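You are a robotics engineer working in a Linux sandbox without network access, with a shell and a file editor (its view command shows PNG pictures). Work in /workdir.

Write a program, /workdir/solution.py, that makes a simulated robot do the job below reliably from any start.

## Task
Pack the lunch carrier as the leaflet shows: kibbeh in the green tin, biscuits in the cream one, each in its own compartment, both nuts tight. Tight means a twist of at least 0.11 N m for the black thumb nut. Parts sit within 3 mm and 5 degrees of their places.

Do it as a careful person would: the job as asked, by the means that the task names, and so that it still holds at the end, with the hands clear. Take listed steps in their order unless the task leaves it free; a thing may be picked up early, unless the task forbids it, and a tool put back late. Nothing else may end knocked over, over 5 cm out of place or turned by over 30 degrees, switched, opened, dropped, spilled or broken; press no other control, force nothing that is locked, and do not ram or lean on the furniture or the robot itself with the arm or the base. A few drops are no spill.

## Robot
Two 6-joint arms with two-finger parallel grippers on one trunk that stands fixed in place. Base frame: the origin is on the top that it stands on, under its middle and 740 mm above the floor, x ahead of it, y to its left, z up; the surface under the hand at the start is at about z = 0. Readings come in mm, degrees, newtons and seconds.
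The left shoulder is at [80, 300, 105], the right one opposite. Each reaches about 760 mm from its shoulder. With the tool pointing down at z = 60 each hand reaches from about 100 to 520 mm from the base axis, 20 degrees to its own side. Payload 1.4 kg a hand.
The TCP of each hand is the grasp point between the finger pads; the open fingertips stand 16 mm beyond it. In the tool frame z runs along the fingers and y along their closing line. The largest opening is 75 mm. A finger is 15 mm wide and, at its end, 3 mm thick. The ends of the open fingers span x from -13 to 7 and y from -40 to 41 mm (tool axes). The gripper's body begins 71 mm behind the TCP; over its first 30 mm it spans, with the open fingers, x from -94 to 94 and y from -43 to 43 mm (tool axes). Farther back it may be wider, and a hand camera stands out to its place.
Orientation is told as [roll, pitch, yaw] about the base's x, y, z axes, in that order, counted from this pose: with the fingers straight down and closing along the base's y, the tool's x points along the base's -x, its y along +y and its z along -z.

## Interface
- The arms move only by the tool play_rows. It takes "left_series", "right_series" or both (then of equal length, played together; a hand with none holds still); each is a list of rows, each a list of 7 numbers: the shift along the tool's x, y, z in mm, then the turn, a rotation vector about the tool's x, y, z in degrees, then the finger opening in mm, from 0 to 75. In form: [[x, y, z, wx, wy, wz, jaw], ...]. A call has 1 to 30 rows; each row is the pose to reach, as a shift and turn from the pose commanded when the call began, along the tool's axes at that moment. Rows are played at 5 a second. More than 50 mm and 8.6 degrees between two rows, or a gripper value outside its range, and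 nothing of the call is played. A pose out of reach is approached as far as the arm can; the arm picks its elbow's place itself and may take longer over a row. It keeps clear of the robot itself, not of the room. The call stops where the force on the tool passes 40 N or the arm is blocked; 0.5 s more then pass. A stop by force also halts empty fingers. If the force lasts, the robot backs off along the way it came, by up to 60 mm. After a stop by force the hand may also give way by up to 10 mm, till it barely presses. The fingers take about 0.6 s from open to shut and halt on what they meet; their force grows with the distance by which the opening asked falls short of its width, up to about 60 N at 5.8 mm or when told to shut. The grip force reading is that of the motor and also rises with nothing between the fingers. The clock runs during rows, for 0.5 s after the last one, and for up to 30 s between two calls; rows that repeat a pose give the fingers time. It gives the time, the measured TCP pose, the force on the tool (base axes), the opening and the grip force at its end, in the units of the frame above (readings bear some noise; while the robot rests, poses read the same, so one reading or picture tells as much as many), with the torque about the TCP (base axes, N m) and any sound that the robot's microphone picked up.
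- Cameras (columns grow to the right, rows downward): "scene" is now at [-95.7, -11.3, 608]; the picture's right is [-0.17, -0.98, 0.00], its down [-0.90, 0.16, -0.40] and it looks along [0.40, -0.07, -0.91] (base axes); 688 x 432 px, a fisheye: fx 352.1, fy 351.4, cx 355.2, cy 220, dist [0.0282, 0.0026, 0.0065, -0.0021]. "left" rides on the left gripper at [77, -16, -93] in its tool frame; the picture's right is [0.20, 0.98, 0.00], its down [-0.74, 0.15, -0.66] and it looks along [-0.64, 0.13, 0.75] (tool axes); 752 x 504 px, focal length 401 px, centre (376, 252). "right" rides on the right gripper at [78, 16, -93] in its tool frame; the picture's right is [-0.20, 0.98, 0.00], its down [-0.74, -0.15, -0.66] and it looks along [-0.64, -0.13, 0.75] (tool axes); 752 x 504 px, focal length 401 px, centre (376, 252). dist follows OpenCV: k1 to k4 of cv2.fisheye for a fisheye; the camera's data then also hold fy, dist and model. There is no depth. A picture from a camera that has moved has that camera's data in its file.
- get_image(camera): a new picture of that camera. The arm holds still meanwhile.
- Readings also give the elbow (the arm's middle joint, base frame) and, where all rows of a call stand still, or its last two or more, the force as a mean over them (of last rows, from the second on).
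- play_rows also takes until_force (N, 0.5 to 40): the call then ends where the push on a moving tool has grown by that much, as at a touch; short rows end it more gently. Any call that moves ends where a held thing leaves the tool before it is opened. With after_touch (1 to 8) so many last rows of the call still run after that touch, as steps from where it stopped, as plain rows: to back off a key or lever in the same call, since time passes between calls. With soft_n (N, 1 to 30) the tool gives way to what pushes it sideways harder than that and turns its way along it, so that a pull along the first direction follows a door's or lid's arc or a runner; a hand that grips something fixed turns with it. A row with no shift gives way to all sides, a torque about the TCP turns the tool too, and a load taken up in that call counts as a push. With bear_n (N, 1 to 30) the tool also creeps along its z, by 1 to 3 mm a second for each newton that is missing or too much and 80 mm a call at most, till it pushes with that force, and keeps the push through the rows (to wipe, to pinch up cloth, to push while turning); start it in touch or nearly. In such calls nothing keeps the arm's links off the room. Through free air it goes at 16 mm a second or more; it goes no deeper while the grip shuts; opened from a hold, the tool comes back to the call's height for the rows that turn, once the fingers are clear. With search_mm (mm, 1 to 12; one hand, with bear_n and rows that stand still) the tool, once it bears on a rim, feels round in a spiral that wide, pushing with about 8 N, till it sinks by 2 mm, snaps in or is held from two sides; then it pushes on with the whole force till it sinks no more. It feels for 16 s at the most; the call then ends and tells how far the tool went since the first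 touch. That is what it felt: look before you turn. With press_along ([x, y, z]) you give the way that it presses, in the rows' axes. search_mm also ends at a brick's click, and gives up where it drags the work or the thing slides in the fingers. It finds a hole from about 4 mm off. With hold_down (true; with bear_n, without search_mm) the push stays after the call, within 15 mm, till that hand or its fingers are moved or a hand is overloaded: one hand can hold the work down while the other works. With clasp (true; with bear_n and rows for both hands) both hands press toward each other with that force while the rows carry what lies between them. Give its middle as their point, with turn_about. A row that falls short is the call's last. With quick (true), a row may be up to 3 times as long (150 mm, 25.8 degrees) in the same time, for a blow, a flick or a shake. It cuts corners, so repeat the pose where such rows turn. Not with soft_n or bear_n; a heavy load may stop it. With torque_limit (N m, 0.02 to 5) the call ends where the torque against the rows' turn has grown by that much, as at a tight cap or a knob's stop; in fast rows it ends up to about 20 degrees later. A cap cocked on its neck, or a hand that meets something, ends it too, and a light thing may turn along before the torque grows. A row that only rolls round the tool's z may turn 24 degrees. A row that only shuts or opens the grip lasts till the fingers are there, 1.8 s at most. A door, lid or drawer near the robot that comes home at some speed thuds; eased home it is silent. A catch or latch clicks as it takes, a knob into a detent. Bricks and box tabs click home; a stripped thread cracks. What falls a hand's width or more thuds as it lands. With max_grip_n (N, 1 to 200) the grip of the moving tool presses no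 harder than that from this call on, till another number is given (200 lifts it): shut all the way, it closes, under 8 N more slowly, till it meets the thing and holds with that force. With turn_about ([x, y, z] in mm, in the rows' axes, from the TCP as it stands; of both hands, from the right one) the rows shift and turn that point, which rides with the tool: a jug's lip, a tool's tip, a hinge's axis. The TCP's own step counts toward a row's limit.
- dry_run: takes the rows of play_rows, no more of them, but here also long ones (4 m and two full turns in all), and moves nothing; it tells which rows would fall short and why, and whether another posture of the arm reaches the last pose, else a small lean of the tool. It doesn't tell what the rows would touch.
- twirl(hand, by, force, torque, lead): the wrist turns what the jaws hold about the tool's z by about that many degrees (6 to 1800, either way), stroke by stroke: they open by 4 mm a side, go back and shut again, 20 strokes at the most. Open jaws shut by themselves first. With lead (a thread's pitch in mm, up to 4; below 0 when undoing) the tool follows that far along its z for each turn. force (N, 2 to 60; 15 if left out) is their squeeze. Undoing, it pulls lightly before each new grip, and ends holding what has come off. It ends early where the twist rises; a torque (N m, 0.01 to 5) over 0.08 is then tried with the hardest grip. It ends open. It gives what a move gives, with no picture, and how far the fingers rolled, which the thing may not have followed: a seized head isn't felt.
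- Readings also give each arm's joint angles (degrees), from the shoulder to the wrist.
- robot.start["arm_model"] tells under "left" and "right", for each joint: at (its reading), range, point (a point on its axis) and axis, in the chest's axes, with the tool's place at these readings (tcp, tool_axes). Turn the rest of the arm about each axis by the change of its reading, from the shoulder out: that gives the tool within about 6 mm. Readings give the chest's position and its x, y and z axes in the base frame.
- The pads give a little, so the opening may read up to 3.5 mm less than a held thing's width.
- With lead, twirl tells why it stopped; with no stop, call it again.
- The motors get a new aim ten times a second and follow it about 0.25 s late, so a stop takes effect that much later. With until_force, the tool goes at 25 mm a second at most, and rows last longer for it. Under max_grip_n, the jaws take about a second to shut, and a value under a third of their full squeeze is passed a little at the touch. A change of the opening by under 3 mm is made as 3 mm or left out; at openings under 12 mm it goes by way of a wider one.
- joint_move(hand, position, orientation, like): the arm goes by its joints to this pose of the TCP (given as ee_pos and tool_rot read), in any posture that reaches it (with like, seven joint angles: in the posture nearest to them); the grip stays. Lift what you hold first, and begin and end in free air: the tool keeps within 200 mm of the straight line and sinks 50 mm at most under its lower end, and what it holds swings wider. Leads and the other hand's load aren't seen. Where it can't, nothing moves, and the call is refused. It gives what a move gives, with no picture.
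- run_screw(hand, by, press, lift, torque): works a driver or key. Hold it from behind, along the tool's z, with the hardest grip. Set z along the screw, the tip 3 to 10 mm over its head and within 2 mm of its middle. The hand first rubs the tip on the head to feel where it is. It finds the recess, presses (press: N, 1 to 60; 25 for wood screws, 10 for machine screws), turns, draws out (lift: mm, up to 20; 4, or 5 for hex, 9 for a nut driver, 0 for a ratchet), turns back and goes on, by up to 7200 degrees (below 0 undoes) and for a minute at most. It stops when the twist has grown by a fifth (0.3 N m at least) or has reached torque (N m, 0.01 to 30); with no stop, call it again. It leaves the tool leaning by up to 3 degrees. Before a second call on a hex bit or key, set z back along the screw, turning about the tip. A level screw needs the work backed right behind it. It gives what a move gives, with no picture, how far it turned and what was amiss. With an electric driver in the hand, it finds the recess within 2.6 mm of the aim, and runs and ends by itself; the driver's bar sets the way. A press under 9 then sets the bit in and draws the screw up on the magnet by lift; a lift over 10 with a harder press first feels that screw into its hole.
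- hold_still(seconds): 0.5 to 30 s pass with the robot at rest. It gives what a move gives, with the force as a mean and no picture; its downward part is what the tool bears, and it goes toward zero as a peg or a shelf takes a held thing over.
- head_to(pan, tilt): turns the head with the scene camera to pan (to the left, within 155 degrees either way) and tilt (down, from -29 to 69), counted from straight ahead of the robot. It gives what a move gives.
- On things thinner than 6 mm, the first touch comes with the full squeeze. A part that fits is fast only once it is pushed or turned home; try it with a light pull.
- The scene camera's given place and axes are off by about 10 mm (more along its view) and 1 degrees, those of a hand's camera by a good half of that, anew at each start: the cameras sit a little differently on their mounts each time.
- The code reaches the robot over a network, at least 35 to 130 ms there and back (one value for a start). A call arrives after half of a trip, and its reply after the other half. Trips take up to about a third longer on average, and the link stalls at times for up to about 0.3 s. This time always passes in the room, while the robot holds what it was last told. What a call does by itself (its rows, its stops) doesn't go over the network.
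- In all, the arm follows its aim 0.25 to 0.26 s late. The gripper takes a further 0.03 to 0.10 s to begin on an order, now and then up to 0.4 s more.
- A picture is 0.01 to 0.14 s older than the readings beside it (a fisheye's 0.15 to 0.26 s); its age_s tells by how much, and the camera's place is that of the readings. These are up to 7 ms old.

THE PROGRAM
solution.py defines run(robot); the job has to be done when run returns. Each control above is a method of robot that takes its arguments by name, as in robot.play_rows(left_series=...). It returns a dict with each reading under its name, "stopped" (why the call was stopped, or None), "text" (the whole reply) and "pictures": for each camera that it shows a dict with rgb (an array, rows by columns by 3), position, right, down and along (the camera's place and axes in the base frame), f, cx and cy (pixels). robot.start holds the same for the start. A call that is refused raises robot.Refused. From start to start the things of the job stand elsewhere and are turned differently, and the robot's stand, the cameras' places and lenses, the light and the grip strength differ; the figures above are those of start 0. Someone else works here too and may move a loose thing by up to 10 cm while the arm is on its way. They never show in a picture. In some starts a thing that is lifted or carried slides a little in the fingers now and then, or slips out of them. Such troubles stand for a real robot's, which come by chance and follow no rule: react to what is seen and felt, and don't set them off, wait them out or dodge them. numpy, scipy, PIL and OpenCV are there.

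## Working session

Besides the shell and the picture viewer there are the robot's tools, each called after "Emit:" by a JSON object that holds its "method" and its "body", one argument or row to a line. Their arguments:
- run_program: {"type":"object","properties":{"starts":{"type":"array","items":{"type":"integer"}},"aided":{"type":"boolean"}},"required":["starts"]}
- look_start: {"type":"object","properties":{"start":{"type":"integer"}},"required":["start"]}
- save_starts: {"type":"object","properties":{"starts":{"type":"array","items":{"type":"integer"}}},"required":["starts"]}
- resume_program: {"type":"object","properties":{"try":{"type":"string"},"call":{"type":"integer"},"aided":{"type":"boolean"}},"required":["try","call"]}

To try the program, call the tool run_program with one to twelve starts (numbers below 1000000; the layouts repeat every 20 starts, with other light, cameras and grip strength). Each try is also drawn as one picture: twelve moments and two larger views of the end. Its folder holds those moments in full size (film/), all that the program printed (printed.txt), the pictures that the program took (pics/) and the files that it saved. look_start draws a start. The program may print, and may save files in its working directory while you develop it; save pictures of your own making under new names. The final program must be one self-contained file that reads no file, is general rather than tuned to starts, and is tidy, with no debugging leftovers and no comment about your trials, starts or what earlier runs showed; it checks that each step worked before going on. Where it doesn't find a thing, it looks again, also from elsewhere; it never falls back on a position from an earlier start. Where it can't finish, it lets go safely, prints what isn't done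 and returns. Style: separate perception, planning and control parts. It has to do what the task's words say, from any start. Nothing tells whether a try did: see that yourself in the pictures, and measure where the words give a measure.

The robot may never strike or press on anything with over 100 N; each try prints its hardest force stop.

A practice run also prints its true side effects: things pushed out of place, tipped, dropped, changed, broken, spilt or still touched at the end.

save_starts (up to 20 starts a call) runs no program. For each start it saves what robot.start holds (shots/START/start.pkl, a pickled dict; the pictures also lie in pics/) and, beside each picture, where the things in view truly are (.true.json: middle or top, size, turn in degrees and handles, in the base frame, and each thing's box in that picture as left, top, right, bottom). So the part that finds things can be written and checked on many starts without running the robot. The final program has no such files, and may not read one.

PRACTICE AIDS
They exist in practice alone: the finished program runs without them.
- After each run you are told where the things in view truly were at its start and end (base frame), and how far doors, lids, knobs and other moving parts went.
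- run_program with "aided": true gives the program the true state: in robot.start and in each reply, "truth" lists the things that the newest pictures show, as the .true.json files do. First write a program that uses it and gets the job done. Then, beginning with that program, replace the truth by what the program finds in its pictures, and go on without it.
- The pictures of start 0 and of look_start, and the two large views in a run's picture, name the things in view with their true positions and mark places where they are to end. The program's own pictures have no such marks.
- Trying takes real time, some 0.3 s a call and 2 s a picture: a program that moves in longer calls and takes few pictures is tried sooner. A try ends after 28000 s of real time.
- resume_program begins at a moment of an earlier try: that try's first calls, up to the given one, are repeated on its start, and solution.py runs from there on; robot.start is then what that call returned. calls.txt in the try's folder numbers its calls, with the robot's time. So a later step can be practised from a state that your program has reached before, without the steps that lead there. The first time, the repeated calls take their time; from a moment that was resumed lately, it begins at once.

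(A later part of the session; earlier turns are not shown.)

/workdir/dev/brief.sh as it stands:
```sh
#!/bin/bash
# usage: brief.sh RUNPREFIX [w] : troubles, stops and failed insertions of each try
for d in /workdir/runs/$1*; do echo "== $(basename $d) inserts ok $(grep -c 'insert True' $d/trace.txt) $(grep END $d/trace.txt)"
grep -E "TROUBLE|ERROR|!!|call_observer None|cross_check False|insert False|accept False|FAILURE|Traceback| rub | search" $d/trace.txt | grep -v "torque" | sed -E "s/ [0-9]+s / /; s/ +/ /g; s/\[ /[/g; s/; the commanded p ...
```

Emit:
{"method": "run_program", "body": {
  "starts": [92,98,90,81,83,84,95,89,96,99,91,85],
  "aided": true
}}

```text
start 92: the program ran to its end; ended at 2014 s after 1374 calls; force stops 0; side effects: none; picture: runs/045_start92/film.png
truly, at the start (base frame, mm): lunch carrier frame middle [307.0, 101.0, 56.0], turned -40.0 degrees; enamel tin middle [274.0, 350.0, 28.0], turned -90.0 degrees; enamel tin middle [434.0, 309.0, 28.0], turned -91.0 degrees; kibbeh ball middle [103.0, -13.0, 13.0], turned -60.0 degrees; maamoul biscuit middle [208.0, -117.0, 21.0], turned 164.0 degrees; kibbeh ball middle [307.0, -58.0, 21.0], turned -90.0 degrees; maamoul biscuit middle [307.0, -123.0, 21.0], turned -90.0 degrees; kibbeh ball middle [377.0, -58.0, 21.0], turned -90.0 degrees; maamoul biscuit middle [377.0, -123.0, 21.0], turned -90.0 degrees; kibbeh ball middle [480.0, -14.0, 16.0], turned -150.0 degrees; maamoul biscuit middle [457.0, -127.0, 21.0], turned -180.0 degrees; carrier lid middle [425.0, -243.0, 22.0], turned -90.0 degrees; carrying handle middle [315.0, -233.0, 35.0], turned -90.0 degrees; black thumb nut middle [228.0, -221.0, 18.0], turned 128.0 degrees; black thumb nut middle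 [55.0, -100.0, 10.0], turned -15.0 degrees; tin board middle [350.0, 350.0, 4.0], turned -90.0 degrees
truly, at the end (base frame, mm): lunch carrier frame middle [310.0, 101.0, 56.0], turned -51.0 degrees; enamel tin middle [310.0, 101.0, 28.0], turned 129.0 degrees; enamel tin middle [309.0, 100.0, 68.0], turned 129.0 degrees; carrier lid middle [310.0, 100.0, 96.0], turned -4.0 degrees; carrying handle middle [310.0, 100.0, 119.0], turned -51.0 degrees; black thumb nut middle [360.0, 40.0, 107.0], turned 176.0 degrees; black thumb nut middle [261.0, 161.0, 107.0], turned 40.0 degrees; napkin middle [335.0, -438.0, 17.0], its own corners [[328.0, -406.0, 1.0], [415.0, -434.0, 1.0], [340.0, -363.0, 27.0], [216.0, -385.0, 2.0]], 25% lying open; tin board middle [350.0, 350.0, 4.0], turned -90.0 degrees; yellow t-shirt middle [310.0, 617.0, 36.0], its own corners (two of the hem, then the upper outer ends) [[241.0, 623.0, 1.0], [304.0, 612.0, 1.0], [367.0, 556.0, 12.0], [251.0, 673.0, 4.0]], the middle of its top edge [396.0, 614.0, 2.0], 17% lying open
The lunch carrier is packed and both nuts are tight.

start 98: the program ran to its end; ended at 2135 s after 1356 calls; force stops 0; side effects: none; picture: runs/045_start98/film.png
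truly, at the start (base frame, mm): lunch carrier frame middle [347.0, 126.0, 56.0], turned 164.0 degrees; enamel tin middle [274.0, 350.0, 28.0], turned -90.0 degrees; enamel tin middle [513.0, 400.0, 27.0], turned 3.0 degrees; kibbeh ball middle [153.0, -33.0, 13.0], turned 145.0 degrees; maamoul biscuit middle [237.0, -123.0, 21.0], turned -90.0 degrees; kibbeh ball middle [307.0, -58.0, 21.0], turned -90.0 degrees; maamoul biscuit middle [307.0, -123.0, 21.0], turned -90.0 degrees; kibbeh ball middle [377.0, -58.0, 21.0], turned -90.0 degrees; maamoul biscuit middle [377.0, -123.0, 21.0], turned -90.0 degrees; kibbeh ball middle [443.0, -32.0, 21.0], turned 87.0 degrees; maamoul biscuit middle [465.0, -118.0, 21.0], turned 41.0 degrees; carrier lid middle [497.0, -251.0, 22.0], turned -77.0 degrees; carrying handle middle [315.0, -233.0, 35.0], turned -90.0 degrees; black thumb nut middle [264.0, -212.0, 18.0], turned 176.0 degrees; black thumb nut middle [197.0, -241.0, 18.0], turned 42.0 degrees; tin board middle [350.0, 350.0, 4.0], turned -90.0 degrees
truly, at the end (base frame, mm): lunch carrier frame middle [356.0, 126.0, 56.0], turned 150.0 degrees; enamel tin middle [355.0, 127.0, 28.0], turned 149.0 degrees; enamel tin middle [356.0, 126.0, 68.0], turned -30.0 degrees; carrier lid middle [356.0, 126.0, 96.0], turned -18.0 degrees; carrying handle middle [355.0, 126.0, 119.0], turned -30.0 degrees; black thumb nut middle [288.0, 166.0, 107.0], turned -161.0 degrees; black thumb nut middle [423.0, 87.0, 107.0], turned 58.0 degrees; napkin middle [335.0, -438.0, 17.0], its own corners [[328.0, -406.0, 1.0], [415.0, -434.0, 1.0], [340.0, -363.0, 27.0], [216.0, -385.0, 2.0]], 25% lying open; tin board middle [350.0, 350.0, 4.0], turned -90.0 degrees; yellow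 t-shirt middle [310.0, 617.0, 36.0], its own corners (two of the hem, then the upper outer ends) [[241.0, 623.0, 1.0], [304.0, 612.0, 1.0], [367.0, 556.0, 12.0], [251.0, 673.0, 4.0]], the middle of its top edge [396.0, 614.0, 2.0], 17% lying open
The lunch carrier is packed and both nuts are tight.

start 90: the program ran to its end; ended at 2387 s after 1769 calls; force stops 0; side effects: none; picture: runs/045_start90/film.png
truly, at the start (base frame, mm): lunch carrier frame middle [365.0, 104.0, 56.0], turned -15.0 degrees; enamel tin middle [274.0, 350.0, 28.0], turned -90.0 degrees; enamel tin middle [426.0, 350.0, 28.0], turned -90.0 degrees; kibbeh ball middle [151.0, -13.0, 13.0], turned -92.0 degrees; maamoul biscuit middle [205.0, -143.0, 21.0], turned -55.0 degrees; kibbeh ball middle [307.0, -58.0, 21.0], turned -90.0 degrees; maamoul biscuit middle [307.0, -123.0, 21.0], turned -90.0 degrees; kibbeh ball middle [390.0, -39.0, 21.0], turned -36.0 degrees; maamoul biscuit middle [377.0, -123.0, 21.0], turned -90.0 degrees; kibbeh ball middle [447.0, -58.0, 21.0], turned -90.0 degrees; maamoul biscuit middle [437.0, -122.0, 21.0], turned 0.0 degrees; carrier lid middle [440.0, -226.0, 22.0], turned 1.0 degrees; carrying handle middle [315.0, -233.0, 35.0], turned -90.0 degrees; black thumb nut middle [211.0, -216.0, 18.0], turned -50.0 degrees; black thumb nut middle [153.0, -268.0, 10.0], turned 37.0 degrees; tin board middle [350.0, 350.0, 4.0], turned -90.0 degrees
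truly, at the end (base frame, mm): lunch carrier frame middle [357.0, 99.0, 56.0], turned -20.0 degrees; enamel tin middle [356.0, 99.0, 28.0], turned 160.0 degrees; enamel tin middle [358.0, 98.0, 68.0], turned 160.0 degrees; carrier lid middle [359.0, 98.0, 96.0], turned -4.0 degrees; carrying handle middle [357.0, 98.0, 119.0], turned -20.0 degrees; black thumb nut middle [284.0, 126.0, 107.0], turned -81.0 degrees; black thumb nut middle [430.0, 72.0, 107.0], turned 87.0 degrees; napkin middle [335.0, -438.0, 17.0], its own corners [[328.0, -406.0, 1.0], [415.0, -434.0, 1.0], [340.0, -363.0, 27.0], [216.0, -385.0, 2.0]], 25% lying open; tin board middle [350.0, 351.0, 4.0], turned -90.0 degrees; yellow t-shirt middle [310.0, 617.0, 36.0], its own corners (two of the hem, then the upper outer ends) [[241.0, 623.0, 1.0], [304.0, 612.0, 1.0], [367.0, 556.0, 12.0], [251.0, 673.0, 4.0]], the middle of its top edge [396.0, 614.0, 2.0], 17% lying open
The lunch carrier is packed and both nuts are tight.

start 81: the program ran to its end; ended at 2092 s after 1357 calls; force stops 0; side effects: none; picture: runs/045_start81/film.png
truly, at the start (base frame, mm): lunch carrier frame middle [197.0, 63.0, 56.0], turned 176.0 degrees; enamel tin middle [193.0, 356.0, 28.0], turned -95.0 degrees; enamel tin middle [357.0, 362.0, 28.0], turned -92.0 degrees; kibbeh ball middle [129.0, -98.0, 16.0], turned 155.0 degrees; maamoul biscuit middle [172.0, -164.0, 21.0], turned 148.0 degrees; kibbeh ball middle [257.0, -108.0, 21.0], turned -90.0 degrees; maamoul biscuit middle [257.0, -173.0, 21.0], turned -90.0 degrees; kibbeh ball middle [356.0, -85.0, 21.0], turned -123.0 degrees; maamoul biscuit middle [327.0, -173.0, 21.0], turned -90.0 degrees; kibbeh ball middle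 [411.0, 122.0, 13.0], turned 36.0 degrees; maamoul biscuit middle [402.0, -159.0, 21.0], turned 28.0 degrees; carrier lid middle [425.0, -303.0, 22.0], turned 122.0 degrees; carrying handle middle [265.0, -283.0, 35.0], turned -90.0 degrees; black thumb nut middle [225.0, -272.0, 18.0], turned 173.0 degrees; black thumb nut middle [19.0, -119.0, 10.0], turned -69.0 degrees; tin board middle [293.0, 309.0, 4.0], turned -90.0 degrees
truly, at the end (base frame, mm): lunch carrier frame middle [204.0, 62.0, 56.0], turned 165.0 degrees; enamel tin middle [205.0, 63.0, 28.0], turned -15.0 degrees; enamel tin middle [205.0, 62.0, 68.0], turned 165.0 degrees; carrier lid middle [205.0, 61.0, 96.0], turned -160.0 degrees; carrying handle middle [204.0, 62.0, 119.0], turned -14.0 degrees; black thumb nut middle [280.0, 43.0, 107.0], turned -97.0 degrees; black thumb nut middle [129.0, 82.0, 107.0], turned 135.0 degrees; yellow t-shirt middle [260.0, 567.0, 36.0], its own corners (two of the hem, then the upper outer ends) [[191.0, 573.0, 1.0], [254.0, 562.0, 1.0], [317.0, 506.0, 12.0], [201.0, 623.0, 4.0]], the middle of its top edge [346.0, 564.0, 2.0], 17% lying open; napkin middle [285.0, -488.0, 17.0], its own corners [[278.0, -456.0, 1.0], [365.0, -484.0, 1.0], [290.0, -413.0, 27.0], [166.0, -435.0, 2.0]], 25% lying open; tin board middle [293.0, 309.0, 4.0], turned -90.0 degrees; pastry board middle [295.0, -228.0, 4.0], turned -90.0 degrees
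The lunch carrier is packed and both nuts are tight.

start 83: the program ran to its end; ended at 2648 s after 1719 calls; force stops 0; side effects: none; picture: runs/045_start83/film.png
truly, at the start (base frame, mm): lunch carrier frame middle [189.0, 31.0, 56.0], turned 179.0 degrees; enamel tin middle [211.0, 254.0, 28.0], turned -92.0 degrees; enamel tin middle [369.0, 163.0, 28.0], turned -89.0 degrees; kibbeh ball middle [159.0, -144.0, 21.0], turned -30.0 degrees; maamoul biscuit middle [170.0, -232.0, 21.0], turned -62.0 degrees; kibbeh ball middle [257.0, -158.0, 21.0], turned -90.0 degrees; maamoul biscuit middle [257.0, -223.0, 21.0], turned -90.0 degrees; kibbeh ball middle [341.0, -30.0, 13.0], turned 21.0 degrees; maamoul biscuit middle [359.0, -165.0, 21.0], turned 69.0 degrees; kibbeh ball middle [427.0, -117.0, 17.0], turned -48.0 degrees; maamoul biscuit middle [397.0, -223.0, 21.0], turned -90.0 degrees; carrier lid middle [454.0, -380.0, 21.0], turned 81.0 degrees; carrying handle middle [265.0, -333.0, 35.0], turned -90.0 degrees; black thumb nut middle [190.0, -293.0, 18.0], turned -90.0 degrees; pastry board middle [295.0, -278.0, 4.0], turned -90.0 degrees; tin board middle [287.0, 252.0, 4.0], turned -92.0 degrees
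truly, at the end (base frame, mm): lunch carrier frame middle [190.0, 26.0, 56.0], turned 175.0 degrees; enamel tin middle [190.0, 27.0, 28.0], turned -4.0 degrees; enamel tin middle [190.0, 26.0, 68.0], turned 176.0 degrees; carrier lid middle [190.0, 26.0, 96.0], turned 150.0 degrees; carrying handle middle [189.0, 26.0, 119.0], turned -5.0 degrees; black thumb nut middle [112.0, 33.0, 107.0], turned -8.0 degrees; black thumb nut middle [268.0, 20.0, 107.0], turned -166.0 degrees; yellow t-shirt middle [260.0, 517.0, 36.0], its own corners (two of the hem, then the upper outer ends) [[191.0, 523.0, 1.0], [254.0, 512.0, 1.0], [317.0, 456.0, 12.0], [201.0, 573.0, 4.0]], the middle of its top edge [346.0, 514.0, 2.0], 17% lying open; napkin middle [285.0, -538.0, 17.0], its own corners [[278.0, -506.0, 1.0], [365.0, -534.0, 1.0], [290.0, -463.0, 27.0], [166.0, -485.0, 2.0]], 25% lying open; pastry board middle [295.0, -278.0, 4.0], turned -90.0 degrees; tin board middle [287.0, 252.0, 4.0], turned -92.0 degrees
The lunch carrier is packed and both nuts are tight.

start 84: the program ran to its end; ended at 2206 s after 1455 calls; force stops 0; side effects: none; picture: runs/045_start84/film.png
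truly, at the start (base frame, mm): lunch carrier frame middle [287.0, 153.0, 56.0], turned 116.0 degrees; enamel tin middle [224.0, 400.0, 28.0], turned -90.0 degrees; enamel tin middle [401.0, 459.0, 28.0], turned -180.0 degrees; kibbeh ball middle [152.0, 34.0, 17.0], turned -6.0 degrees; maamoul biscuit middle [154.0, -167.0, 21.0], turned 27.0 degrees; kibbeh ball middle [257.0, -8.0, 21.0], turned -90.0 degrees; maamoul biscuit middle [257.0, -73.0, 21.0], turned -90.0 degrees; kibbeh ball middle [327.0, -8.0, 21.0], turned -90.0 degrees; maamoul biscuit middle [348.0, -82.0, 21.0], turned 103.0 degrees; kibbeh ball middle [426.0, 87.0, 13.0], turned -80.0 degrees; maamoul biscuit middle [424.0, -76.0, 21.0], turned 123.0 degrees; carrier lid middle [457.0, -218.0, 21.0], turned 157.0 degrees; carrying handle middle [265.0, -183.0, 35.0], turned -90.0 degrees; black thumb nut middle [216.0, -168.0, 18.0], turned 94.0 degrees; black thumb nut middle [29.0, -90.0, 10.0], turned 35.0 degrees; napkin middle [285.0, -388.0, 17.0], its own corners [[278.0, -356.0, 1.0], [365.0, -384.0, 1.0], [290.0, -313.0, 27.0], [166.0, -335.0, 2.0]], 25% lying open
truly, at the end (base frame, mm): lunch carrier frame middle [285.0, 155.0, 56.0], turned 109.0 degrees; enamel tin middle [285.0, 156.0, 28.0], turned -71.0 degrees; enamel tin middle [285.0, 156.0, 68.0], turned 109.0 degrees; carrier lid middle [284.0, 155.0, 96.0], turned -147.0 degrees; carrying handle middle [285.0, 155.0, 119.0], turned -71.0 degrees; black thumb nut middle [311.0, 82.0, 107.0], turned 108.0 degrees; black thumb nut middle [259.0, 229.0, 107.0], turned 114.0 degrees; napkin middle [285.0, -388.0, 17.0], its own corners [[278.0, -356.0, 1.0], [365.0, -384.0, 1.0], [290.0, -313.0, 27.0], [166.0, -335.0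, 2.0]], 25% lying open; tin board middle [300.0, 400.0, 4.0], turned -90.0 degrees; yellow t-shirt middle [260.0, 667.0, 36.0], its own corners (two of the hem, then the upper outer ends) [[191.0, 673.0, 1.0], [254.0, 662.0, 1.0], [317.0, 606.0, 12.0], [201.0, 723.0, 4.0]], the middle of its top edge [346.0, 664.0, 2.0], 17% lying open
The lunch carrier is packed and both nuts are tight.

start 95: the program ran to its end; ended at 6410 s after 2984 calls; force stops 0; side effects: none; picture: runs/045_start95/film.png
truly, at the start (base frame, mm): lunch carrier frame middle [256.0, 93.0, 56.0], turned -92.0 degrees; enamel tin middle [274.0, 350.0, 28.0], turned -90.0 degrees; enamel tin middle [469.0, 418.0, 28.0], turned -151.0 degrees; kibbeh ball middle [156.0, -32.0, 17.0], turned -100.0 degrees; maamoul biscuit middle [218.0, -105.0, 21.0], turned 52.0 degrees; kibbeh ball middle [249.0, -46.0, 21.0], turned 16.0 degrees; maamoul biscuit middle [306.0, -119.0, 21.0], turned -89.0 degrees; kibbeh ball middle [375.0, -53.0, 21.0], turned -89.0 degrees; maamoul biscuit middle [402.0, 56.0, 13.0], turned -139.0 degrees; kibbeh ball middle [431.0, 157.0, 13.0], turned -138.0 degrees; maamoul biscuit middle [467.0, 67.0, 13.0], turned 40.0 degrees; carrier lid middle [437.0, -180.0, 22.0], turned -98.0 degrees; carrying handle middle [316.0, -229.0, 35.0], turned -89.0 degrees; black thumb nut middle [208.0, -200.0, 18.0], turned -56.0 degrees; black thumb nut middle [129.0, -130.0, 10.0], turned -125.0 degrees; tin board middle [350.0, 350.0, 4.0], turned -90.0 degrees
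truly, at the end (base frame, mm): lunch carrier frame middle [268.0, 97.0, 56.0], turned -103.0 degrees; enamel tin middle [267.0, 98.0, 28.0], turned -104.0 degrees; enamel tin middle [268.0, 98.0, 68.0], turned -104.0 degrees; kibbeh ball middle [156.0, -32.0, 17.0], turned -100.0 degrees; carrier lid middle [268.0, 99.0, 96.0], turned -50.0 degrees; carrying handle middle [268.0, 98.0, 119.0], turned -103.0 degrees; black thumb nut middle [250.0, 21.0, 107.0], turned -56.0 degrees; black thumb nut middle [286.0, 173.0, 107.0], turned -129.0 degrees; napkin middle [335.0, -438.0, 17.0], its own corners [[328.0, -406.0, 1.0], [415.0, -434.0, 1.0], [340.0, -363.0, 27.0], [216.0, -385.0, 2.0]], 25% lying open; tin board middle [350.0, 350.0, 4.0], turned -90.0 degrees; yellow t-shirt middle [310.0, 617.0, 36.0], its own corners (two of the hem, then the upper outer ends) [[241.0, 623.0, 1.0], [304.0, 612.0, 1.0], [367.0, 556.0, 12.0], [251.0, 673.0, 4.0]], the middle of its top edge [396.0, 614.0, 2.0], 17% lying open
The lunch carrier is packed and both nuts are tight.

start 89: the program ran to its end; ended at 2155 s after 1440 calls; force stops 0; side effects: none; picture: runs/045_start89/film.png
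truly, at the start (base frame, mm): lunch carrier frame middle [290.0, 190.0, 56.0], turned -90.0 degrees; enamel tin middle [263.0, 454.0, 28.0], turned -93.0 degrees; enamel tin middle [414.0, 445.0, 28.0], turned -93.0 degrees; kibbeh ball middle [168.0, 58.0, 16.0], turned -81.0 degrees; maamoul biscuit middle [207.0, 1.0, 21.0], turned -12.0 degrees; kibbeh ball middle [301.0, 59.0, 21.0], turned -56.0 degrees; maamoul biscuit middle [307.0, -23.0, 21.0], turned -90.0 degrees; kibbeh ball middle [407.0, 208.0, 13.0], turned 79.0 degrees; maamoul biscuit middle [377.0, -23.0, 21.0], turned -90.0 degrees; kibbeh ball middle [437.0, 129.0, 13.0], turned -45.0 degrees; maamoul biscuit middle [430.0, 266.0, 13.0], turned 158.0 degrees; carrier lid middle [484.0, -118.0, 22.0], turned 162.0 degrees; carrying handle middle [315.0, -133.0, 35.0], turned -90.0 degrees; black thumb nut middle [235.0, -81.0, 18.0], turned 127.0 degrees; black thumb nut middle [201.0, -171.0, 18.0], turned 167.0 degrees; napkin middle [335.0, -338.0, 17.0], its own corners [[328.0, -306.0, 1.0], [415.0, -334.0, 1.0], [340.0, -263.0, 27.0], [216.0, -285.0, 2.0]], 25% lying open
truly, at the end (base frame, mm): lunch carrier frame middle [273.0, 175.0, 56.0], turned -88.0 degrees; enamel tin middle [273.0, 176.0, 28.0], turned -88.0 degrees; enamel tin middle [273.0, 176.0, 68.0], turned -88.0 degrees; carrier lid middle [272.0, 176.0, 96.0], turned -162.0 degrees; carrying handle middle [272.0, 174.0, 119.0], turned -88.0 degrees; black thumb nut middle [276.0, 97.0, 107.0], turned 173.0 degrees; black thumb nut middle [270.0, 253.0, 107.0], turned 178.0 degrees; tin board middle [338.0, 449.0, 4.0], turned -93.0 degrees; napkin middle [335.0, -338.0, 17.0], its own corners [[328.0, -306.0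, 1.0], [415.0, -334.0, 1.0], [340.0, -263.0, 27.0], [216.0, -285.0, 2.0]], 25% lying open
The lunch carrier is packed and both nuts are tight.

start 96: the program ran to its end; ended at 2063 s after 1338 calls; force stops 0; side effects: none; picture: runs/045_start96/film.png
truly, at the start (base frame, mm): lunch carrier frame middle [211.0, -46.0, 56.0], turned 101.0 degrees; enamel tin middle [224.0, 200.0, 28.0], turned -90.0 degrees; enamel tin middle [375.0, 184.0, 28.0], turned -95.0 degrees; kibbeh ball middle [187.0, -208.0, 21.0], turned -90.0 degrees; maamoul biscuit middle [187.0, -273.0, 21.0], turned -90.0 degrees; kibbeh ball middle [257.0, -208.0, 21.0], turned -90.0 degrees; maamoul biscuit middle [257.0, -273.0, 21.0], turned -90.0 degrees; kibbeh ball middle [360.0, -216.0, 21.0], turned 58.0 degrees; maamoul biscuit middle [327.0, -273.0, 21.0], turned -90.0 degrees; kibbeh ball middle [398.0, -68.0, 13.0], turned -86.0 degrees; maamoul biscuit middle [397.0, -273.0, 21.0], turned -90.0 degrees; carrier lid middle [365.0, -425.0, 22.0], turned 6.0 degrees; carrying handle middle [265.0, -383.0, 35.0], turned -90.0 degrees; black thumb nut middle [199.0, -319.0, 18.0], turned -2.0 degrees; black thumb nut middle [114.0, -230.0, 10.0], turned -96.0 degrees; pastry board middle [295.0, -328.0, 4.0], turned -90.0 degrees
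truly, at the end (base frame, mm): lunch carrier frame middle [211.0, -63.0, 56.0], turned 81.0 degrees; enamel tin middle [211.0, -63.0, 28.0], turned 81.0 degrees; enamel tin middle [210.0, -63.0, 68.0], turned -99.0 degrees; carrier lid middle [209.0, -64.0, 96.0], turned 29.0 degrees; carrying handle middle [211.0, -62.0, 119.0], turned 81.0 degrees; black thumb nut middle [199.0, -140.0, 107.0], turned -34.0 degrees; black thumb nut middle [223.0, 14.0, 107.0], turned 16.0 degrees; yellow t-shirt middle [260.0, 467.0, 36.0], its own corners (two of the hem, then the upper outer ends) [[191.0, 473.0, 1.0], [254.0, 462.0, 1.0], [317.0, 406.0, 12.0], [201.0, 523.0, 4.0]], the middle of its top edge [346.0, 464.0, 2.0], 17% lying open; pastry board middle [295.0, -328.0, 4.0], turned -90.0 degrees; napkin middle [285.0, -588.0, 17.0], its own corners [[278.0, -556.0, 1.0], [365.0, -584.0, 1.0], [290.0, -513.0, 27.0], [166.0, -535.0, 2.0]], 25% lying open; tin board middle [300.0, 200.0, 4.0], turned -90.0 degrees
The lunch carrier is packed and both nuts are tight.

start 99: the program ran to its end; ended at 2367 s after 1405 calls; force stops 0; side effects: none; picture: runs/045_start99/film.png
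truly, at the start (base frame, mm): lunch carrier frame middle [291.0, 12.0, 56.0], turned -90.0 degrees; enamel tin middle [244.0, 311.0, 28.0], turned 135.0 degrees; enamel tin middle [479.0, 302.0, 28.0], turned 164.0 degrees; kibbeh ball middle [202.0, -100.0, 16.0], turned 1.0 degrees; maamoul biscuit middle [237.0, -223.0, 21.0], turned -90.0 degrees; kibbeh ball middle [308.0, -134.0, 21.0], turned 41.0 degrees; maamoul biscuit middle [307.0, -223.0, 21.0], turned -90.0 degrees; kibbeh ball middle [377.0, -158.0, 21.0], turned -90.0 degrees; maamoul biscuit middle [377.0, -223.0, 21.0], turned -90.0 degrees; kibbeh ball middle [455.0, -10.0, 13.0], turned -155.0 degrees; maamoul biscuit middle [455.0, -69.0, 13.0], turned -71.0 degrees; carrier lid middle [431.0, -371.0, 22.0], turned 173.0 degrees; carrying handle middle [315.0, -333.0, 35.0], turned -90.0 degrees; black thumb nut middle [209.0, -285.0, 18.0], turned -145.0 degrees; pastry board middle [345.0, -278.0, 4.0], turned -90.0 degrees; tin board middle [343.0, 252.0, 4.0], turned -92.0 degrees
truly, at the end (base frame, mm): lunch carrier frame middle [298.0, 1.0, 56.0], turned -113.0 degrees; enamel tin middle [299.0, 0.0, 28.0], turned 67.0 degrees; enamel tin middle [299.0, 1.0, 68.0], turned 67.0 degrees; carrier lid middle [299.0, 2.0, 96.0], turned -179.0 degrees; carrying handle middle [298.0, 0.0, 119.0], turned 67.0 degrees; black thumb nut middle [268.0, -71.0, 107.0], turned 169.0 degrees; black thumb nut middle [329.0, 72.0, 107.0], turned -162.0 degrees; yellow t-shirt middle [310.0, 517.0, 36.0], its own corners (two of the hem, then the upper outer ends) [[241.0, 523.0, 1.0], [304.0, 512.0, 1.0], [367.0, 456.0, 12.0], [251.0, 573.0, 4.0]], the middle of its top edge [396.0, 514.0, 2.0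], 17% lying open; napkin middle [335.0, -538.0, 17.0], its own corners [[328.0, -506.0, 1.0], [415.0, -534.0, 1.0], [340.0, -463.0, 27.0], [216.0, -485.0, 2.0]], 25% lying open; pastry board middle [345.0, -278.0, 4.0], turned -90.0 degrees; tin board middle [343.0, 252.0, 4.0], turned -92.0 degrees
The lunch carrier is packed and both nuts are tight.

start 91: the program ran to its end; ended at 2050 s after 1335 calls; force stops 0; side effects: none; picture: runs/045_start91/film.png
truly, at the start (base frame, mm): lunch carrier frame middle [252.0, -91.0, 56.0], turned -93.0 degrees; enamel tin middle [224.0, 150.0, 28.0], turned -90.0 degrees; enamel tin middle [376.0, 150.0, 28.0], turned -90.0 degrees; kibbeh ball middle [110.0, -11.0, 13.0], turned 115.0 degrees; maamoul biscuit middle [169.0, -283.0, 21.0], turned 174.0 degrees; kibbeh ball middle [257.0, -258.0, 21.0], turned -90.0 degrees; maamoul biscuit middle [257.0, -323.0, 21.0], turned -90.0 degrees; kibbeh ball middle [327.0, -245.0, 21.0], turned -21.0 degrees; maamoul biscuit middle [327.0, -323.0, 21.0], turned -90.0 degrees; kibbeh ball middle [412.0, -80.0, 13.0], turned -161.0 degrees; maamoul biscuit middle [401.0, -159.0, 13.0], turned 46.0 degrees; carrier lid middle [434.0, -479.0, 22.0], turned -179.0 degrees; carrying handle middle [265.0, -433.0, 35.0], turned -90.0 degrees; black thumb nut middle [-22.0, -430.0, 10.0], turned -96.0 degrees; pastry board middle [295.0, -378.0, 4.0], turned -90.0 degrees; yellow t-shirt middle [260.0, 417.0, 36.0], its own corners (two of the hem, then the upper outer ends) [[191.0, 423.0, 1.0], [254.0, 412.0, 1.0], [317.0, 356.0, 12.0], [201.0, 473.0, 4.0]], the middle of its top edge [346.0, 414.0, 2.0], 17% lying open
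truly, at the end (base frame, mm): lunch carrier frame middle [254.0, -94.0, 56.0], turned -97.0 degrees; enamel tin middle [254.0, -95.0, 28.0], turned -97.0 degrees; enamel tin middle [255.0, -93.0, 68.0], turned -97.0 degrees; carrier lid middle [255.0, -93.0, 96.0], turned -111.0 degrees; carrying handle middle [255.0, -94.0, 119.0], turned 84.0 degrees; black thumb nut middle [263.0, -16.0, 107.0], turned -175.0 degrees; black thumb nut middle [245.0, -171.0, 107.0], turned 54.0 degrees; yellow t-shirt middle [260.0, 417.0, 36.0], its own corners (two of the hem, then the upper outer ends) [[191.0, 423.0, 1.0], [254.0, 412.0, 1.0], [317.0, 356.0, 12.0], [201.0, 473.0, 4.0]], the middle of its top edge [346.0, 414.0, 2.0], 17% lying open; pastry board middle [295.0, -378.0, 4.0], turned -90.0 degrees; napkin middle [285.0, -638.0, 17.0], its own corners [[278.0, -606.0, 1.0], [365.0, -634.0, 1.0], [290.0, -563.0, 27.0], [166.0, -585.0, 2.0]], 25% lying open
The lunch carrier is packed and both nuts are tight.

start 85: the program ran to its end; ended at 1897 s after 1343 calls; force stops 0; side effects: none; picture: runs/045_start85/film.png
truly, at the start (base frame, mm): lunch carrier frame middle [294.0, 97.0, 56.0], turned -101.0 degrees; enamel tin middle [267.0, 412.0, 28.0], turned -75.0 degrees; enamel tin middle [510.0, 401.0, 28.0], turned 14.0 degrees; kibbeh ball middle [160.0, -45.0, 13.0], turned -146.0 degrees; maamoul biscuit middle [237.0, -123.0, 21.0], turned -90.0 degrees; kibbeh ball middle [307.0, -58.0, 21.0], turned -90.0 degrees; maamoul biscuit middle [307.0, -123.0, 21.0], turned -90.0 degrees; kibbeh ball middle [365.0, -73.0, 21.0], turned -37.0 degrees; maamoul biscuit middle [411.0, 62.0, 13.0], turned 160.0 degrees; kibbeh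 ball middle [467.0, 143.0, 13.0], turned -38.0 degrees; maamoul biscuit middle [473.0, 73.0, 13.0], turned 113.0 degrees; carrier lid middle [483.0, -242.0, 22.0], turned -9.0 degrees; carrying handle middle [315.0, -233.0, 35.0], turned -90.0 degrees; black thumb nut middle [212.0, -177.0, 18.0], turned -42.0 degrees; black thumb nut middle [198.0, -252.0, 18.0], turned 129.0 degrees; tin board middle [350.0, 350.0, 4.0], turned -90.0 degrees
truly, at the end (base frame, mm): lunch carrier frame middle [282.0, 107.0, 56.0], turned -92.0 degrees; enamel tin middle [282.0, 107.0, 28.0], turned -92.0 degrees; enamel tin middle [282.0, 107.0, 68.0], turned -93.0 degrees; carrier lid middle [283.0, 107.0, 96.0], turned 30.0 degrees; carrying handle middle [283.0, 107.0, 119.0], turned -92.0 degrees; black thumb nut middle [279.0, 29.0, 107.0], turned -42.0 degrees; black thumb nut middle [286.0, 185.0, 107.0], turned -173.0 degrees; napkin middle [335.0, -438.0, 17.0], its own corners [[328.0, -406.0, 1.0], [415.0, -434.0, 1.0], [340.0, -363.0, 27.0], [216.0, -385.0, 2.0]], 25% lying open; tin board middle [350.0, 350.0, 4.0], turned -90.0 degrees; yellow t-shirt middle [310.0, 617.0, 36.0], its own corners (two of the hem, then the upper outer ends) [[241.0, 623.0, 1.0], [304.0, 612.0, 1.0], [367.0, 556.0, 12.0], [251.0, 673.0, 4.0]], the middle of its top edge [396.0, 614.0, 2.0], 17% lying open
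The lunch carrier is packed and both nuts are tight.
```

```bash
cd /workdir
dev/brief.sh 045 110 | cut -c1-900
```

```text
== 045_start81 inserts ok 14 1357 2092s END real 5183s cpu 612s
140 TROUBLE advance Trouble('the green tin lies otherwise than it seemed')
551 !! {'stopped': 'stopped in row 1 (right hand): the held thing left the tool
942 rub True err[-1.5 0.2 0.3 -0.3 -0.1 -0. ]
== 045_start83 inserts ok 14 1719 2648s END real 6239s cpu 840s
341 TROUBLE advance Trouble('the kibbeh lies otherwise than it seemed')
377 TROUBLE seat Trouble('the kibbeh has slid in the fingers')
561 TROUBLE advance Trouble('the biscuit is not where it was')
608 !! {'stopped': 'stopped in row 5 (right hand): the held thing left the tool
608 TROUBLE seat Halt('stopped in row 5 (right hand): the held thing left the tool
851 !! {'stopped': 'stopped in row 6 (right hand): the held thing left the tool
851 TROUBLE seat Halt('stopped in row 6 (right hand): the held thing left the tool
972 !! {'stopped': 'stopped in row 6 (right hand): the held thing left the tool
972 TROUBLE seat Halt('stopped in row 6 (right hand): the held thing left the tool
1169 TROUBLE approach Trouble('the fingers rub on the carrier')
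1169 recover Trouble('the fingers rub on the carrier')
1185 TROUBLE approach Trouble('the fingers rub on the carrier')
1185 recover Trouble('the fingers rub on the carrier')
1359 TROUBLE approach Trouble('the fingers rub on the carrier')
1359 recover Trouble('the fingers rub on the carrier')
1376 TROUBLE approach Trouble('the fingers rub on the carrier')
1376 recover Trouble('the fingers rub on the carrier')
== 045_start84 inserts ok 14 1455 2206s END real 5387s cpu 561s
193 TROUBLE advance Trouble('the kibbeh lies otherwise than it seemed')
417 TROUBLE advance Trouble('the biscuit is not where it was')
750 insert False [-0.3 -0.4 13.9]
911 rub False err[0.2 -0.5 9.3 -0.1 -0.4 0.1]
911 insert False [0.9 -0.2 16.3]
929 rub False err[0.6 -0.1 9.5 0.1 -0.2 -0.1]
929 insert False [0. -1.1 18.1]
946 rub False err[0.9 -0.4 9.6 -0.2 -0.2 0. ]
946 insert False [-0.2 0.2 17.3]
963 rub False err[0.9 -0.9 9.8 -0.3 -0.6 -0.1]
963 insert False [-0.3 -0.6 17.7]
980 rub False err[1.7 -1.2 10. 0. -0. -0.2]
980 insert False [-0.9 -0.7 17.7]
998 rub False err[1. -0.9 9.3 -0.4 -0.9 -0.2]
998 insert False [-0.7 0.1 18.2]
1016 rub False err[0.9 -1.4 9.4 -0.3 -0.3 -0.2]
1016 insert False [-0.6 -0.6 16.9]
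1033 rub False err[1.5 -0.9 9.6 -0. -0.2 -0.1]
1033 insert False [-0.7 -0. 17.2]
1058 rub False err[1.5 -1.5 9.9 -0.3 -0.4 -0.2]
1058 insert False [-0.2 0.1 18.1]
1079 rub True err[-0.2 -0.5 1.8 0.1 -0.1 -0.1]
== 045_start85 inserts ok 14 1343 1897s END real 4376s cpu 459s
677 TROUBLE advance Trouble('the fingers met something above the biscuit')
841 insert False [-0.3 1.6 27.6]
== 045_start89 inserts ok 14 1440 2155s END real 5376s cpu 645s
818 insert False [0.6 0.6 14.4]
831 insert False [-0.4 -0.4 13. ]
846 insert False [-0.2 -0.5 14.1]
856 insert False [0.6 0.3 12.8]
878 insert False [0.3 -0.4 13.5]
895 insert False [0.3 -0.8 13.1]
== 045_start90 inserts ok 14 1769 2387s END real 6312s cpu 907s
309 !! {'stopped': 'stopped in row 3 (left hand): the held thing left the tool
309 TROUBLE advance Halt('stopped in row 3 (left hand): the held thing left the tool
809 insert False [-0.2 0.5 28.9]
827 insert False [-0.7 0.8 28.6]
845 insert False [-1.4 0.7 28.3]
871 insert False [-0.4 -0.3 28.9]
889 insert False [-0.7 -0.9 29.4]
909 insert False [-0.2 -0.3 29.9]
914 TROUBLE seat Trouble('the handle has slid in the fingers')
1007 rub False err[2.5 -1.6 7.9 -0.4 -0.5 -0.3]
1007 insert False [0.3 0.4 17.8]
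== 045_start91 inserts ok 14 1335 2050s END real 4594s cpu 489s
915 TROUBLE choose Trouble('neither arm can get hold of the nut')
919 search nut
== 045_start92 inserts ok 14 1374 2014s END real 4996s cpu 623s
768 !! {'stopped': 'stopped in row 6 (right hand): the held thing left the tool
768 TROUBLE seat Halt('stopped in row 6 (right hand): the held thing left the tool
851 insert False [-1.1 0.5 28.2]
== 045_start95 inserts ok 14 2984 6410s END real 9829s cpu 1901s
59 TROUBLE advance Trouble('the green tin is not where it was')
146 TROUBLE choose Trouble('neither arm can get hold of the kibbeh')
151 TROUBLE choose Trouble('neither arm can get hold of the kibbeh')
307 search kibbeh
427 search_carrier kibbeh
431 accept False [41.5 1.5 20.3 44.3 -44.6 -81.7]
435 TROUBLE choose Trouble('neither arm can get hold of the kibbeh')
438 search kibbeh
546 search_carrier kibbeh
550 accept False [36.2 46.7 24.9 50.9 -34.9 -59.8]
557 TROUBLE advance Trouble('the kibbeh lies otherwise than it seemed')
560 TROUBLE choose Trouble('neither arm can get hold of the kibbeh')
561 search kibbeh
669 search_carrier kibbeh
673 accept False [37. 46.5 24. 49.7 -33.9 -62. ]
677 TROUBLE choose Trouble('neither arm can get hold of the kibbeh')
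680 search kibbeh
788 search_carrier kibbeh
792 accept False [36.5 46.1 24.8 50.6 -36. -62.6]
796 TROUBLE choose Trouble('neither arm can get hold of the kibbeh')
799 search kibbeh
907 search_carrier kibbeh
911 accept False [29.7 -10.6 23.5 17.8 -74.8 -136.5]
911 TROUBLE choose Trouble('neither arm can get hold of the kibbeh')
914 search kibbeh
1022 search_carrier kibbeh
1026 accept False [25.4 -10. 30.6 21.2 -73.8 -131.9]
1033 TROUBLE advance Trouble('the kibbeh lies otherwise than it seemed')
1039 TROUBLE advance Trouble('the kibbeh is not where it was')
1042 search kibbeh
1150 search_carrier kibbeh
1154 TROUBLE search Trouble('a kibbeh is nowhere to be seen')
1160 TROUBLE choose Trouble('neither arm can get hold of the kibbeh')
1165 TROUBLE choose Trouble('neither arm can get hold of the kibbeh')
1167 search kibbeh
1274 search_carrier kibbeh
1278 accept False [41.6 1.3 20.1 44.4 -45.5 -82.2]
1278 TROUBLE choose Trouble('neither arm can get hold of the kibbeh')
1281 search kibbeh
1389 search_carrier kibbeh
1393 accept False [41.9 1.5 19.8 44.7 -45.2 -81.5]
1393 TROUBLE choose Trouble('neither arm can get hold of the kibbeh')
1396 search kibbeh
1504 search_carrier kibbeh
1508 accept False [34.8 46.1 25. 50. -35.5 -62.4]
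1515 TROUBLE advance Trouble('the kibbeh lies otherwise than it seemed')
1525 TROUBLE advance Trouble('the kibbeh is not where it was')
1528 search kibbeh
1636 search_carrier kibbeh
1640 accept False [37.4 46.2 24.1 49.5 -36.2 -64.7]
1647 TROUBLE advance Trouble('the kibbeh lies otherwise than it seemed')
1650 TROUBLE choose Trouble('neither arm can get hold of the kibbeh')
1651 search kibbeh
1759 search_carrier kibbeh
1763 TROUBLE search Trouble('a kibbeh is nowhere to be seen')
1769 TROUBLE choose Trouble('neither arm can get hold of the kibbeh')
1775 TROUBLE choose Trouble('neither arm can get hold of the kibbeh')
1778 search kibbeh
1885 search_carrier kibbeh
1889 accept False [40.9 1.5 20.8 44.7 -45.2 -81.7]
1893 TROUBLE choose Trouble('neither arm can get hold of the kibbeh')
1896 search kibbeh
2004 search_carrier kibbeh
2008 accept False [37.4 46.3 24. 49.7 -36.2 -65.1]
2164 !! {'stopped': 'stopped in row 1 (right hand): the held thing left the tool
== 045_start96 inserts ok 14 1338 2063s END real 4508s cpu 442s
424 TROUBLE advance Trouble('the biscuit is not where it was')
909 !! {'right hand out of reach, ': "row 4 (row 4: the arm would meet the robot's body; short by 6.0 mm and 0
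909 TROUBLE advance Halt("right hand out of reach, : row 4 (row 4: the arm would meet the robot's body; short 
926 !! {'right hand out of reach, ': "row 2 (row 2: the arm would meet the robot's body; short by 4.0 mm and 0
926 TROUBLE advance Halt("right hand out of reach, : row 2 (row 2: the arm would meet the robot's body; short 
927 !! {'right hand out of reach, ': "row 1 (row 1: the arm would meet the robot's body; short by 10.0 mm and 
927 TROUBLE recover Halt("right hand out of reach, : row 1 (row 1: the arm would meet the robot's body; short 
== 045_start98 inserts ok 14 1356 2135s END real 5335s cpu 666s
140 TROUBLE advance Trouble('the kibbeh has moved')
145 TROUBLE advance Trouble('the kibbeh is not where it was')
776 insert False [-0.5 -0.4 13.2]
893 rub True err[0.1 -0.1 -0.2 -0. -0.1 0.3]
939 rub True err[1.3 -0.4 1.3 -0.1 -0.6 0.1]
== 045_start99 inserts ok 14 1405 2366s END real 6489s cpu 1200s
971 rub True err[-0.3 -0.4 0.3 -0.2 -0. 0.1]
981 TROUBLE advance Trouble('the nut is not where it was')
983 search nut
```

```bash
cd /workdir; grep -nE "choose|TROUBLE|search|accept|set_down|advance" runs/045_start95/trace.txt | cut -d: -f2- | cut -c1-130 | head -110
```

```text
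56 127s advance green tin
56 127s choose left lean1 cost2.4 at[272.8 349.6  24.7]
59 132s TROUBLE advance Trouble('the green tin is not where it was')
61 166s advance green tin
61 166s choose left lean12 cost2.0 at[302.2 313.9  22.5]
64 171s choose left lean12 cost1.5 at[302.1 312.5  27. ]
141 267s accept True [ 0.5  0.6  0.9  0.1 -0.  -0.2]
142 269s advance kibbeh
142 269s choose right lean12 cost3.1 at[150.4 -33.4  17.6]
146 282s TROUBLE choose Trouble('neither arm can get hold of the kibbeh')
148 304s advance kibbeh
148 304s choose right lean12 cost3.1 at[150.4 -33.3  17.6]
151 314s TROUBLE choose Trouble('neither arm can get hold of the kibbeh')
153 349s advance kibbeh
153 349s choose right lean12 cost3.1 at[376.8 -54.5  16.5]
156 358s choose right lean12 cost2.7 at[373.8 -52.5  20.2]
203 429s accept True [ 0.   0.   0.4  0.3  1.6 -0. ]
204 430s advance kibbeh
204 430s choose left lean12 cost3.7 at[426.1 155.2  16.4]
208 443s choose left lean12 cost3.3 at[430.8 156.   13.7]
255 514s accept True [ 0.   0.   1.6 -0.1 -0.9 -0. ]
256 515s advance kibbeh
256 515s choose right lean24 cost4.5 at[249.2 -47.4  16.7]
260 526s choose right lean24 cost4.0 at[247.3 -44.8  21.6]
306 598s accept True [ 0.   0.  -2.9 -0.9 -0.4  0.2]
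307 599s advance kibbeh
307 599s search kibbeh
427 850s search_carrier kibbeh
431 861s accept False [ 41.5   1.5  20.3  44.3 -44.6 -81.7]
431 861s advance kibbeh
431 861s choose left lean0 cost3.8 at[276.6 101.   39.1]
435 904s TROUBLE choose Trouble('neither arm can get hold of the kibbeh')
438 924s advance kibbeh
438 924s search kibbeh
546 1153s search_carrier kibbeh
550 1164s accept False [ 36.2  46.7  24.9  50.9 -34.9 -59.8]
550 1164s advance kibbeh
550 1164s choose left lean0 cost2.6 at[235.7  97.7  43.7]
554 1205s choose left lean24 cost6.0 at[230.7 119.4  39.3]
557 1219s TROUBLE advance Trouble('the kibbeh lies otherwise than it seemed')
560 1233s advance kibbeh
560 1233s TROUBLE choose Trouble('neither arm can get hold of the kibbeh')
561 1233s advance kibbeh
561 1233s search kibbeh
669 1464s search_carrier kibbeh
673 1475s accept False [ 37.   46.5  24.   49.7 -33.9 -62. ]
673 1475s advance kibbeh
673 1475s choose left lean0 cost2.8 at[235.4  98.6  43.3]
677 1516s TROUBLE choose Trouble('neither arm can get hold of the kibbeh')
680 1533s advance kibbeh
680 1533s search kibbeh
788 1762s search_carrier kibbeh
792 1772s accept False [ 36.5  46.1  24.8  50.6 -36.  -62.6]
792 1772s advance kibbeh
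792 1772s choose left lean0 cost4.6 at[236.1  97.5  43.8]
796 1814s TROUBLE choose Trouble('neither arm can get hold of the kibbeh')
799 1833s advance kibbeh
799 1833s search kibbeh
907 2060s search_carrier kibbeh
911 2071s accept False [  29.7  -10.6   23.5   17.8  -74.8 -136.5]
911 2071s advance kibbeh
911 2071s TROUBLE choose Trouble('neither arm can get hold of the kibbeh')
914 2108s advance kibbeh
914 2108s search kibbeh
1022 2337s search_carrier kibbeh
1026 2348s accept False [  25.4  -10.    30.6   21.2  -73.8 -131.9]
1026 2348s advance kibbeh
1026 2348s choose left lean0 cost2.6 at[278.5  89.6  49.2]
1030 2389s choose left lean15 cost1.7 at[274.6 102.6  51.1]
1033 2416s TROUBLE advance Trouble('the kibbeh lies otherwise than it seemed')
1036 2428s advance kibbeh
1036 2428s choose left lean0 cost2.4 at[258.3 103.7  50.1]
1039 2441s TROUBLE advance Trouble('the kibbeh is not where it was')
1042 2459s advance kibbeh
1042 2459s search kibbeh
1150 2688s search_carrier kibbeh
1154 2699s TROUBLE search Trouble('a kibbeh is nowhere to be seen')
1157 2736s advance kibbeh
1157 2736s choose right lean12 cost4.1 at[150.2 -33.5  17.6]
1160 2744s TROUBLE choose Trouble('neither arm can get hold of the kibbeh')
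1162 2778s advance kibbeh
1162 2778s choose right lean12 cost4.1 at[149.9 -33.2  17.7]
1165 2787s TROUBLE choose Trouble('neither arm can get hold of the kibbeh')
1167 2823s advance kibbeh
1167 2823s search kibbeh
1274 3045s search_carrier kibbeh
1278 3056s accept False [ 41.6   1.3  20.1  44.4 -45.5 -82.2]
1278 3056s advance kibbeh
1278 3056s TROUBLE choose Trouble('neither arm can get hold of the kibbeh')
1281 3092s advance kibbeh
1281 3092s search kibbeh
1389 3321s search_carrier kibbeh
1393 3332s accept False [ 41.9   1.5  19.8  44.7 -45.2 -81.5]
1393 3332s advance kibbeh
1393 3332s TROUBLE choose Trouble('neither arm can get hold of the kibbeh')
1396 3369s advance kibbeh
1396 3369s search kibbeh
1504 3597s search_carrier kibbeh
1508 3608s accept False [ 34.8  46.1  25.   50.  -35.5 -62.4]
1508 3608s advance kibbeh
1508 3608s choose left lean0 cost6.6 at[235.5  96.8  44.2]
1512 3650s choose left lean24 cost6.9 at[231.6 120.5  40.7]
1515 3665s TROUBLE advance Trouble('the kibbeh lies otherwise than it seemed')
1518 3678s advance kibbeh
1518 3678s choose left lean34 cost7.6 at[218.8 119.4  36.6]
1521 3685s choose right lean24 cost8.1 at[219.8 111.   34.4]
1521 3685s advance kibbeh
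1521 3685s choose right lean24 cost6.6 at[219.8 111.   34.4]
1525 3726s TROUBLE advance Trouble('the kibbeh is not where it was')
1528 3744s advance kibbeh
```

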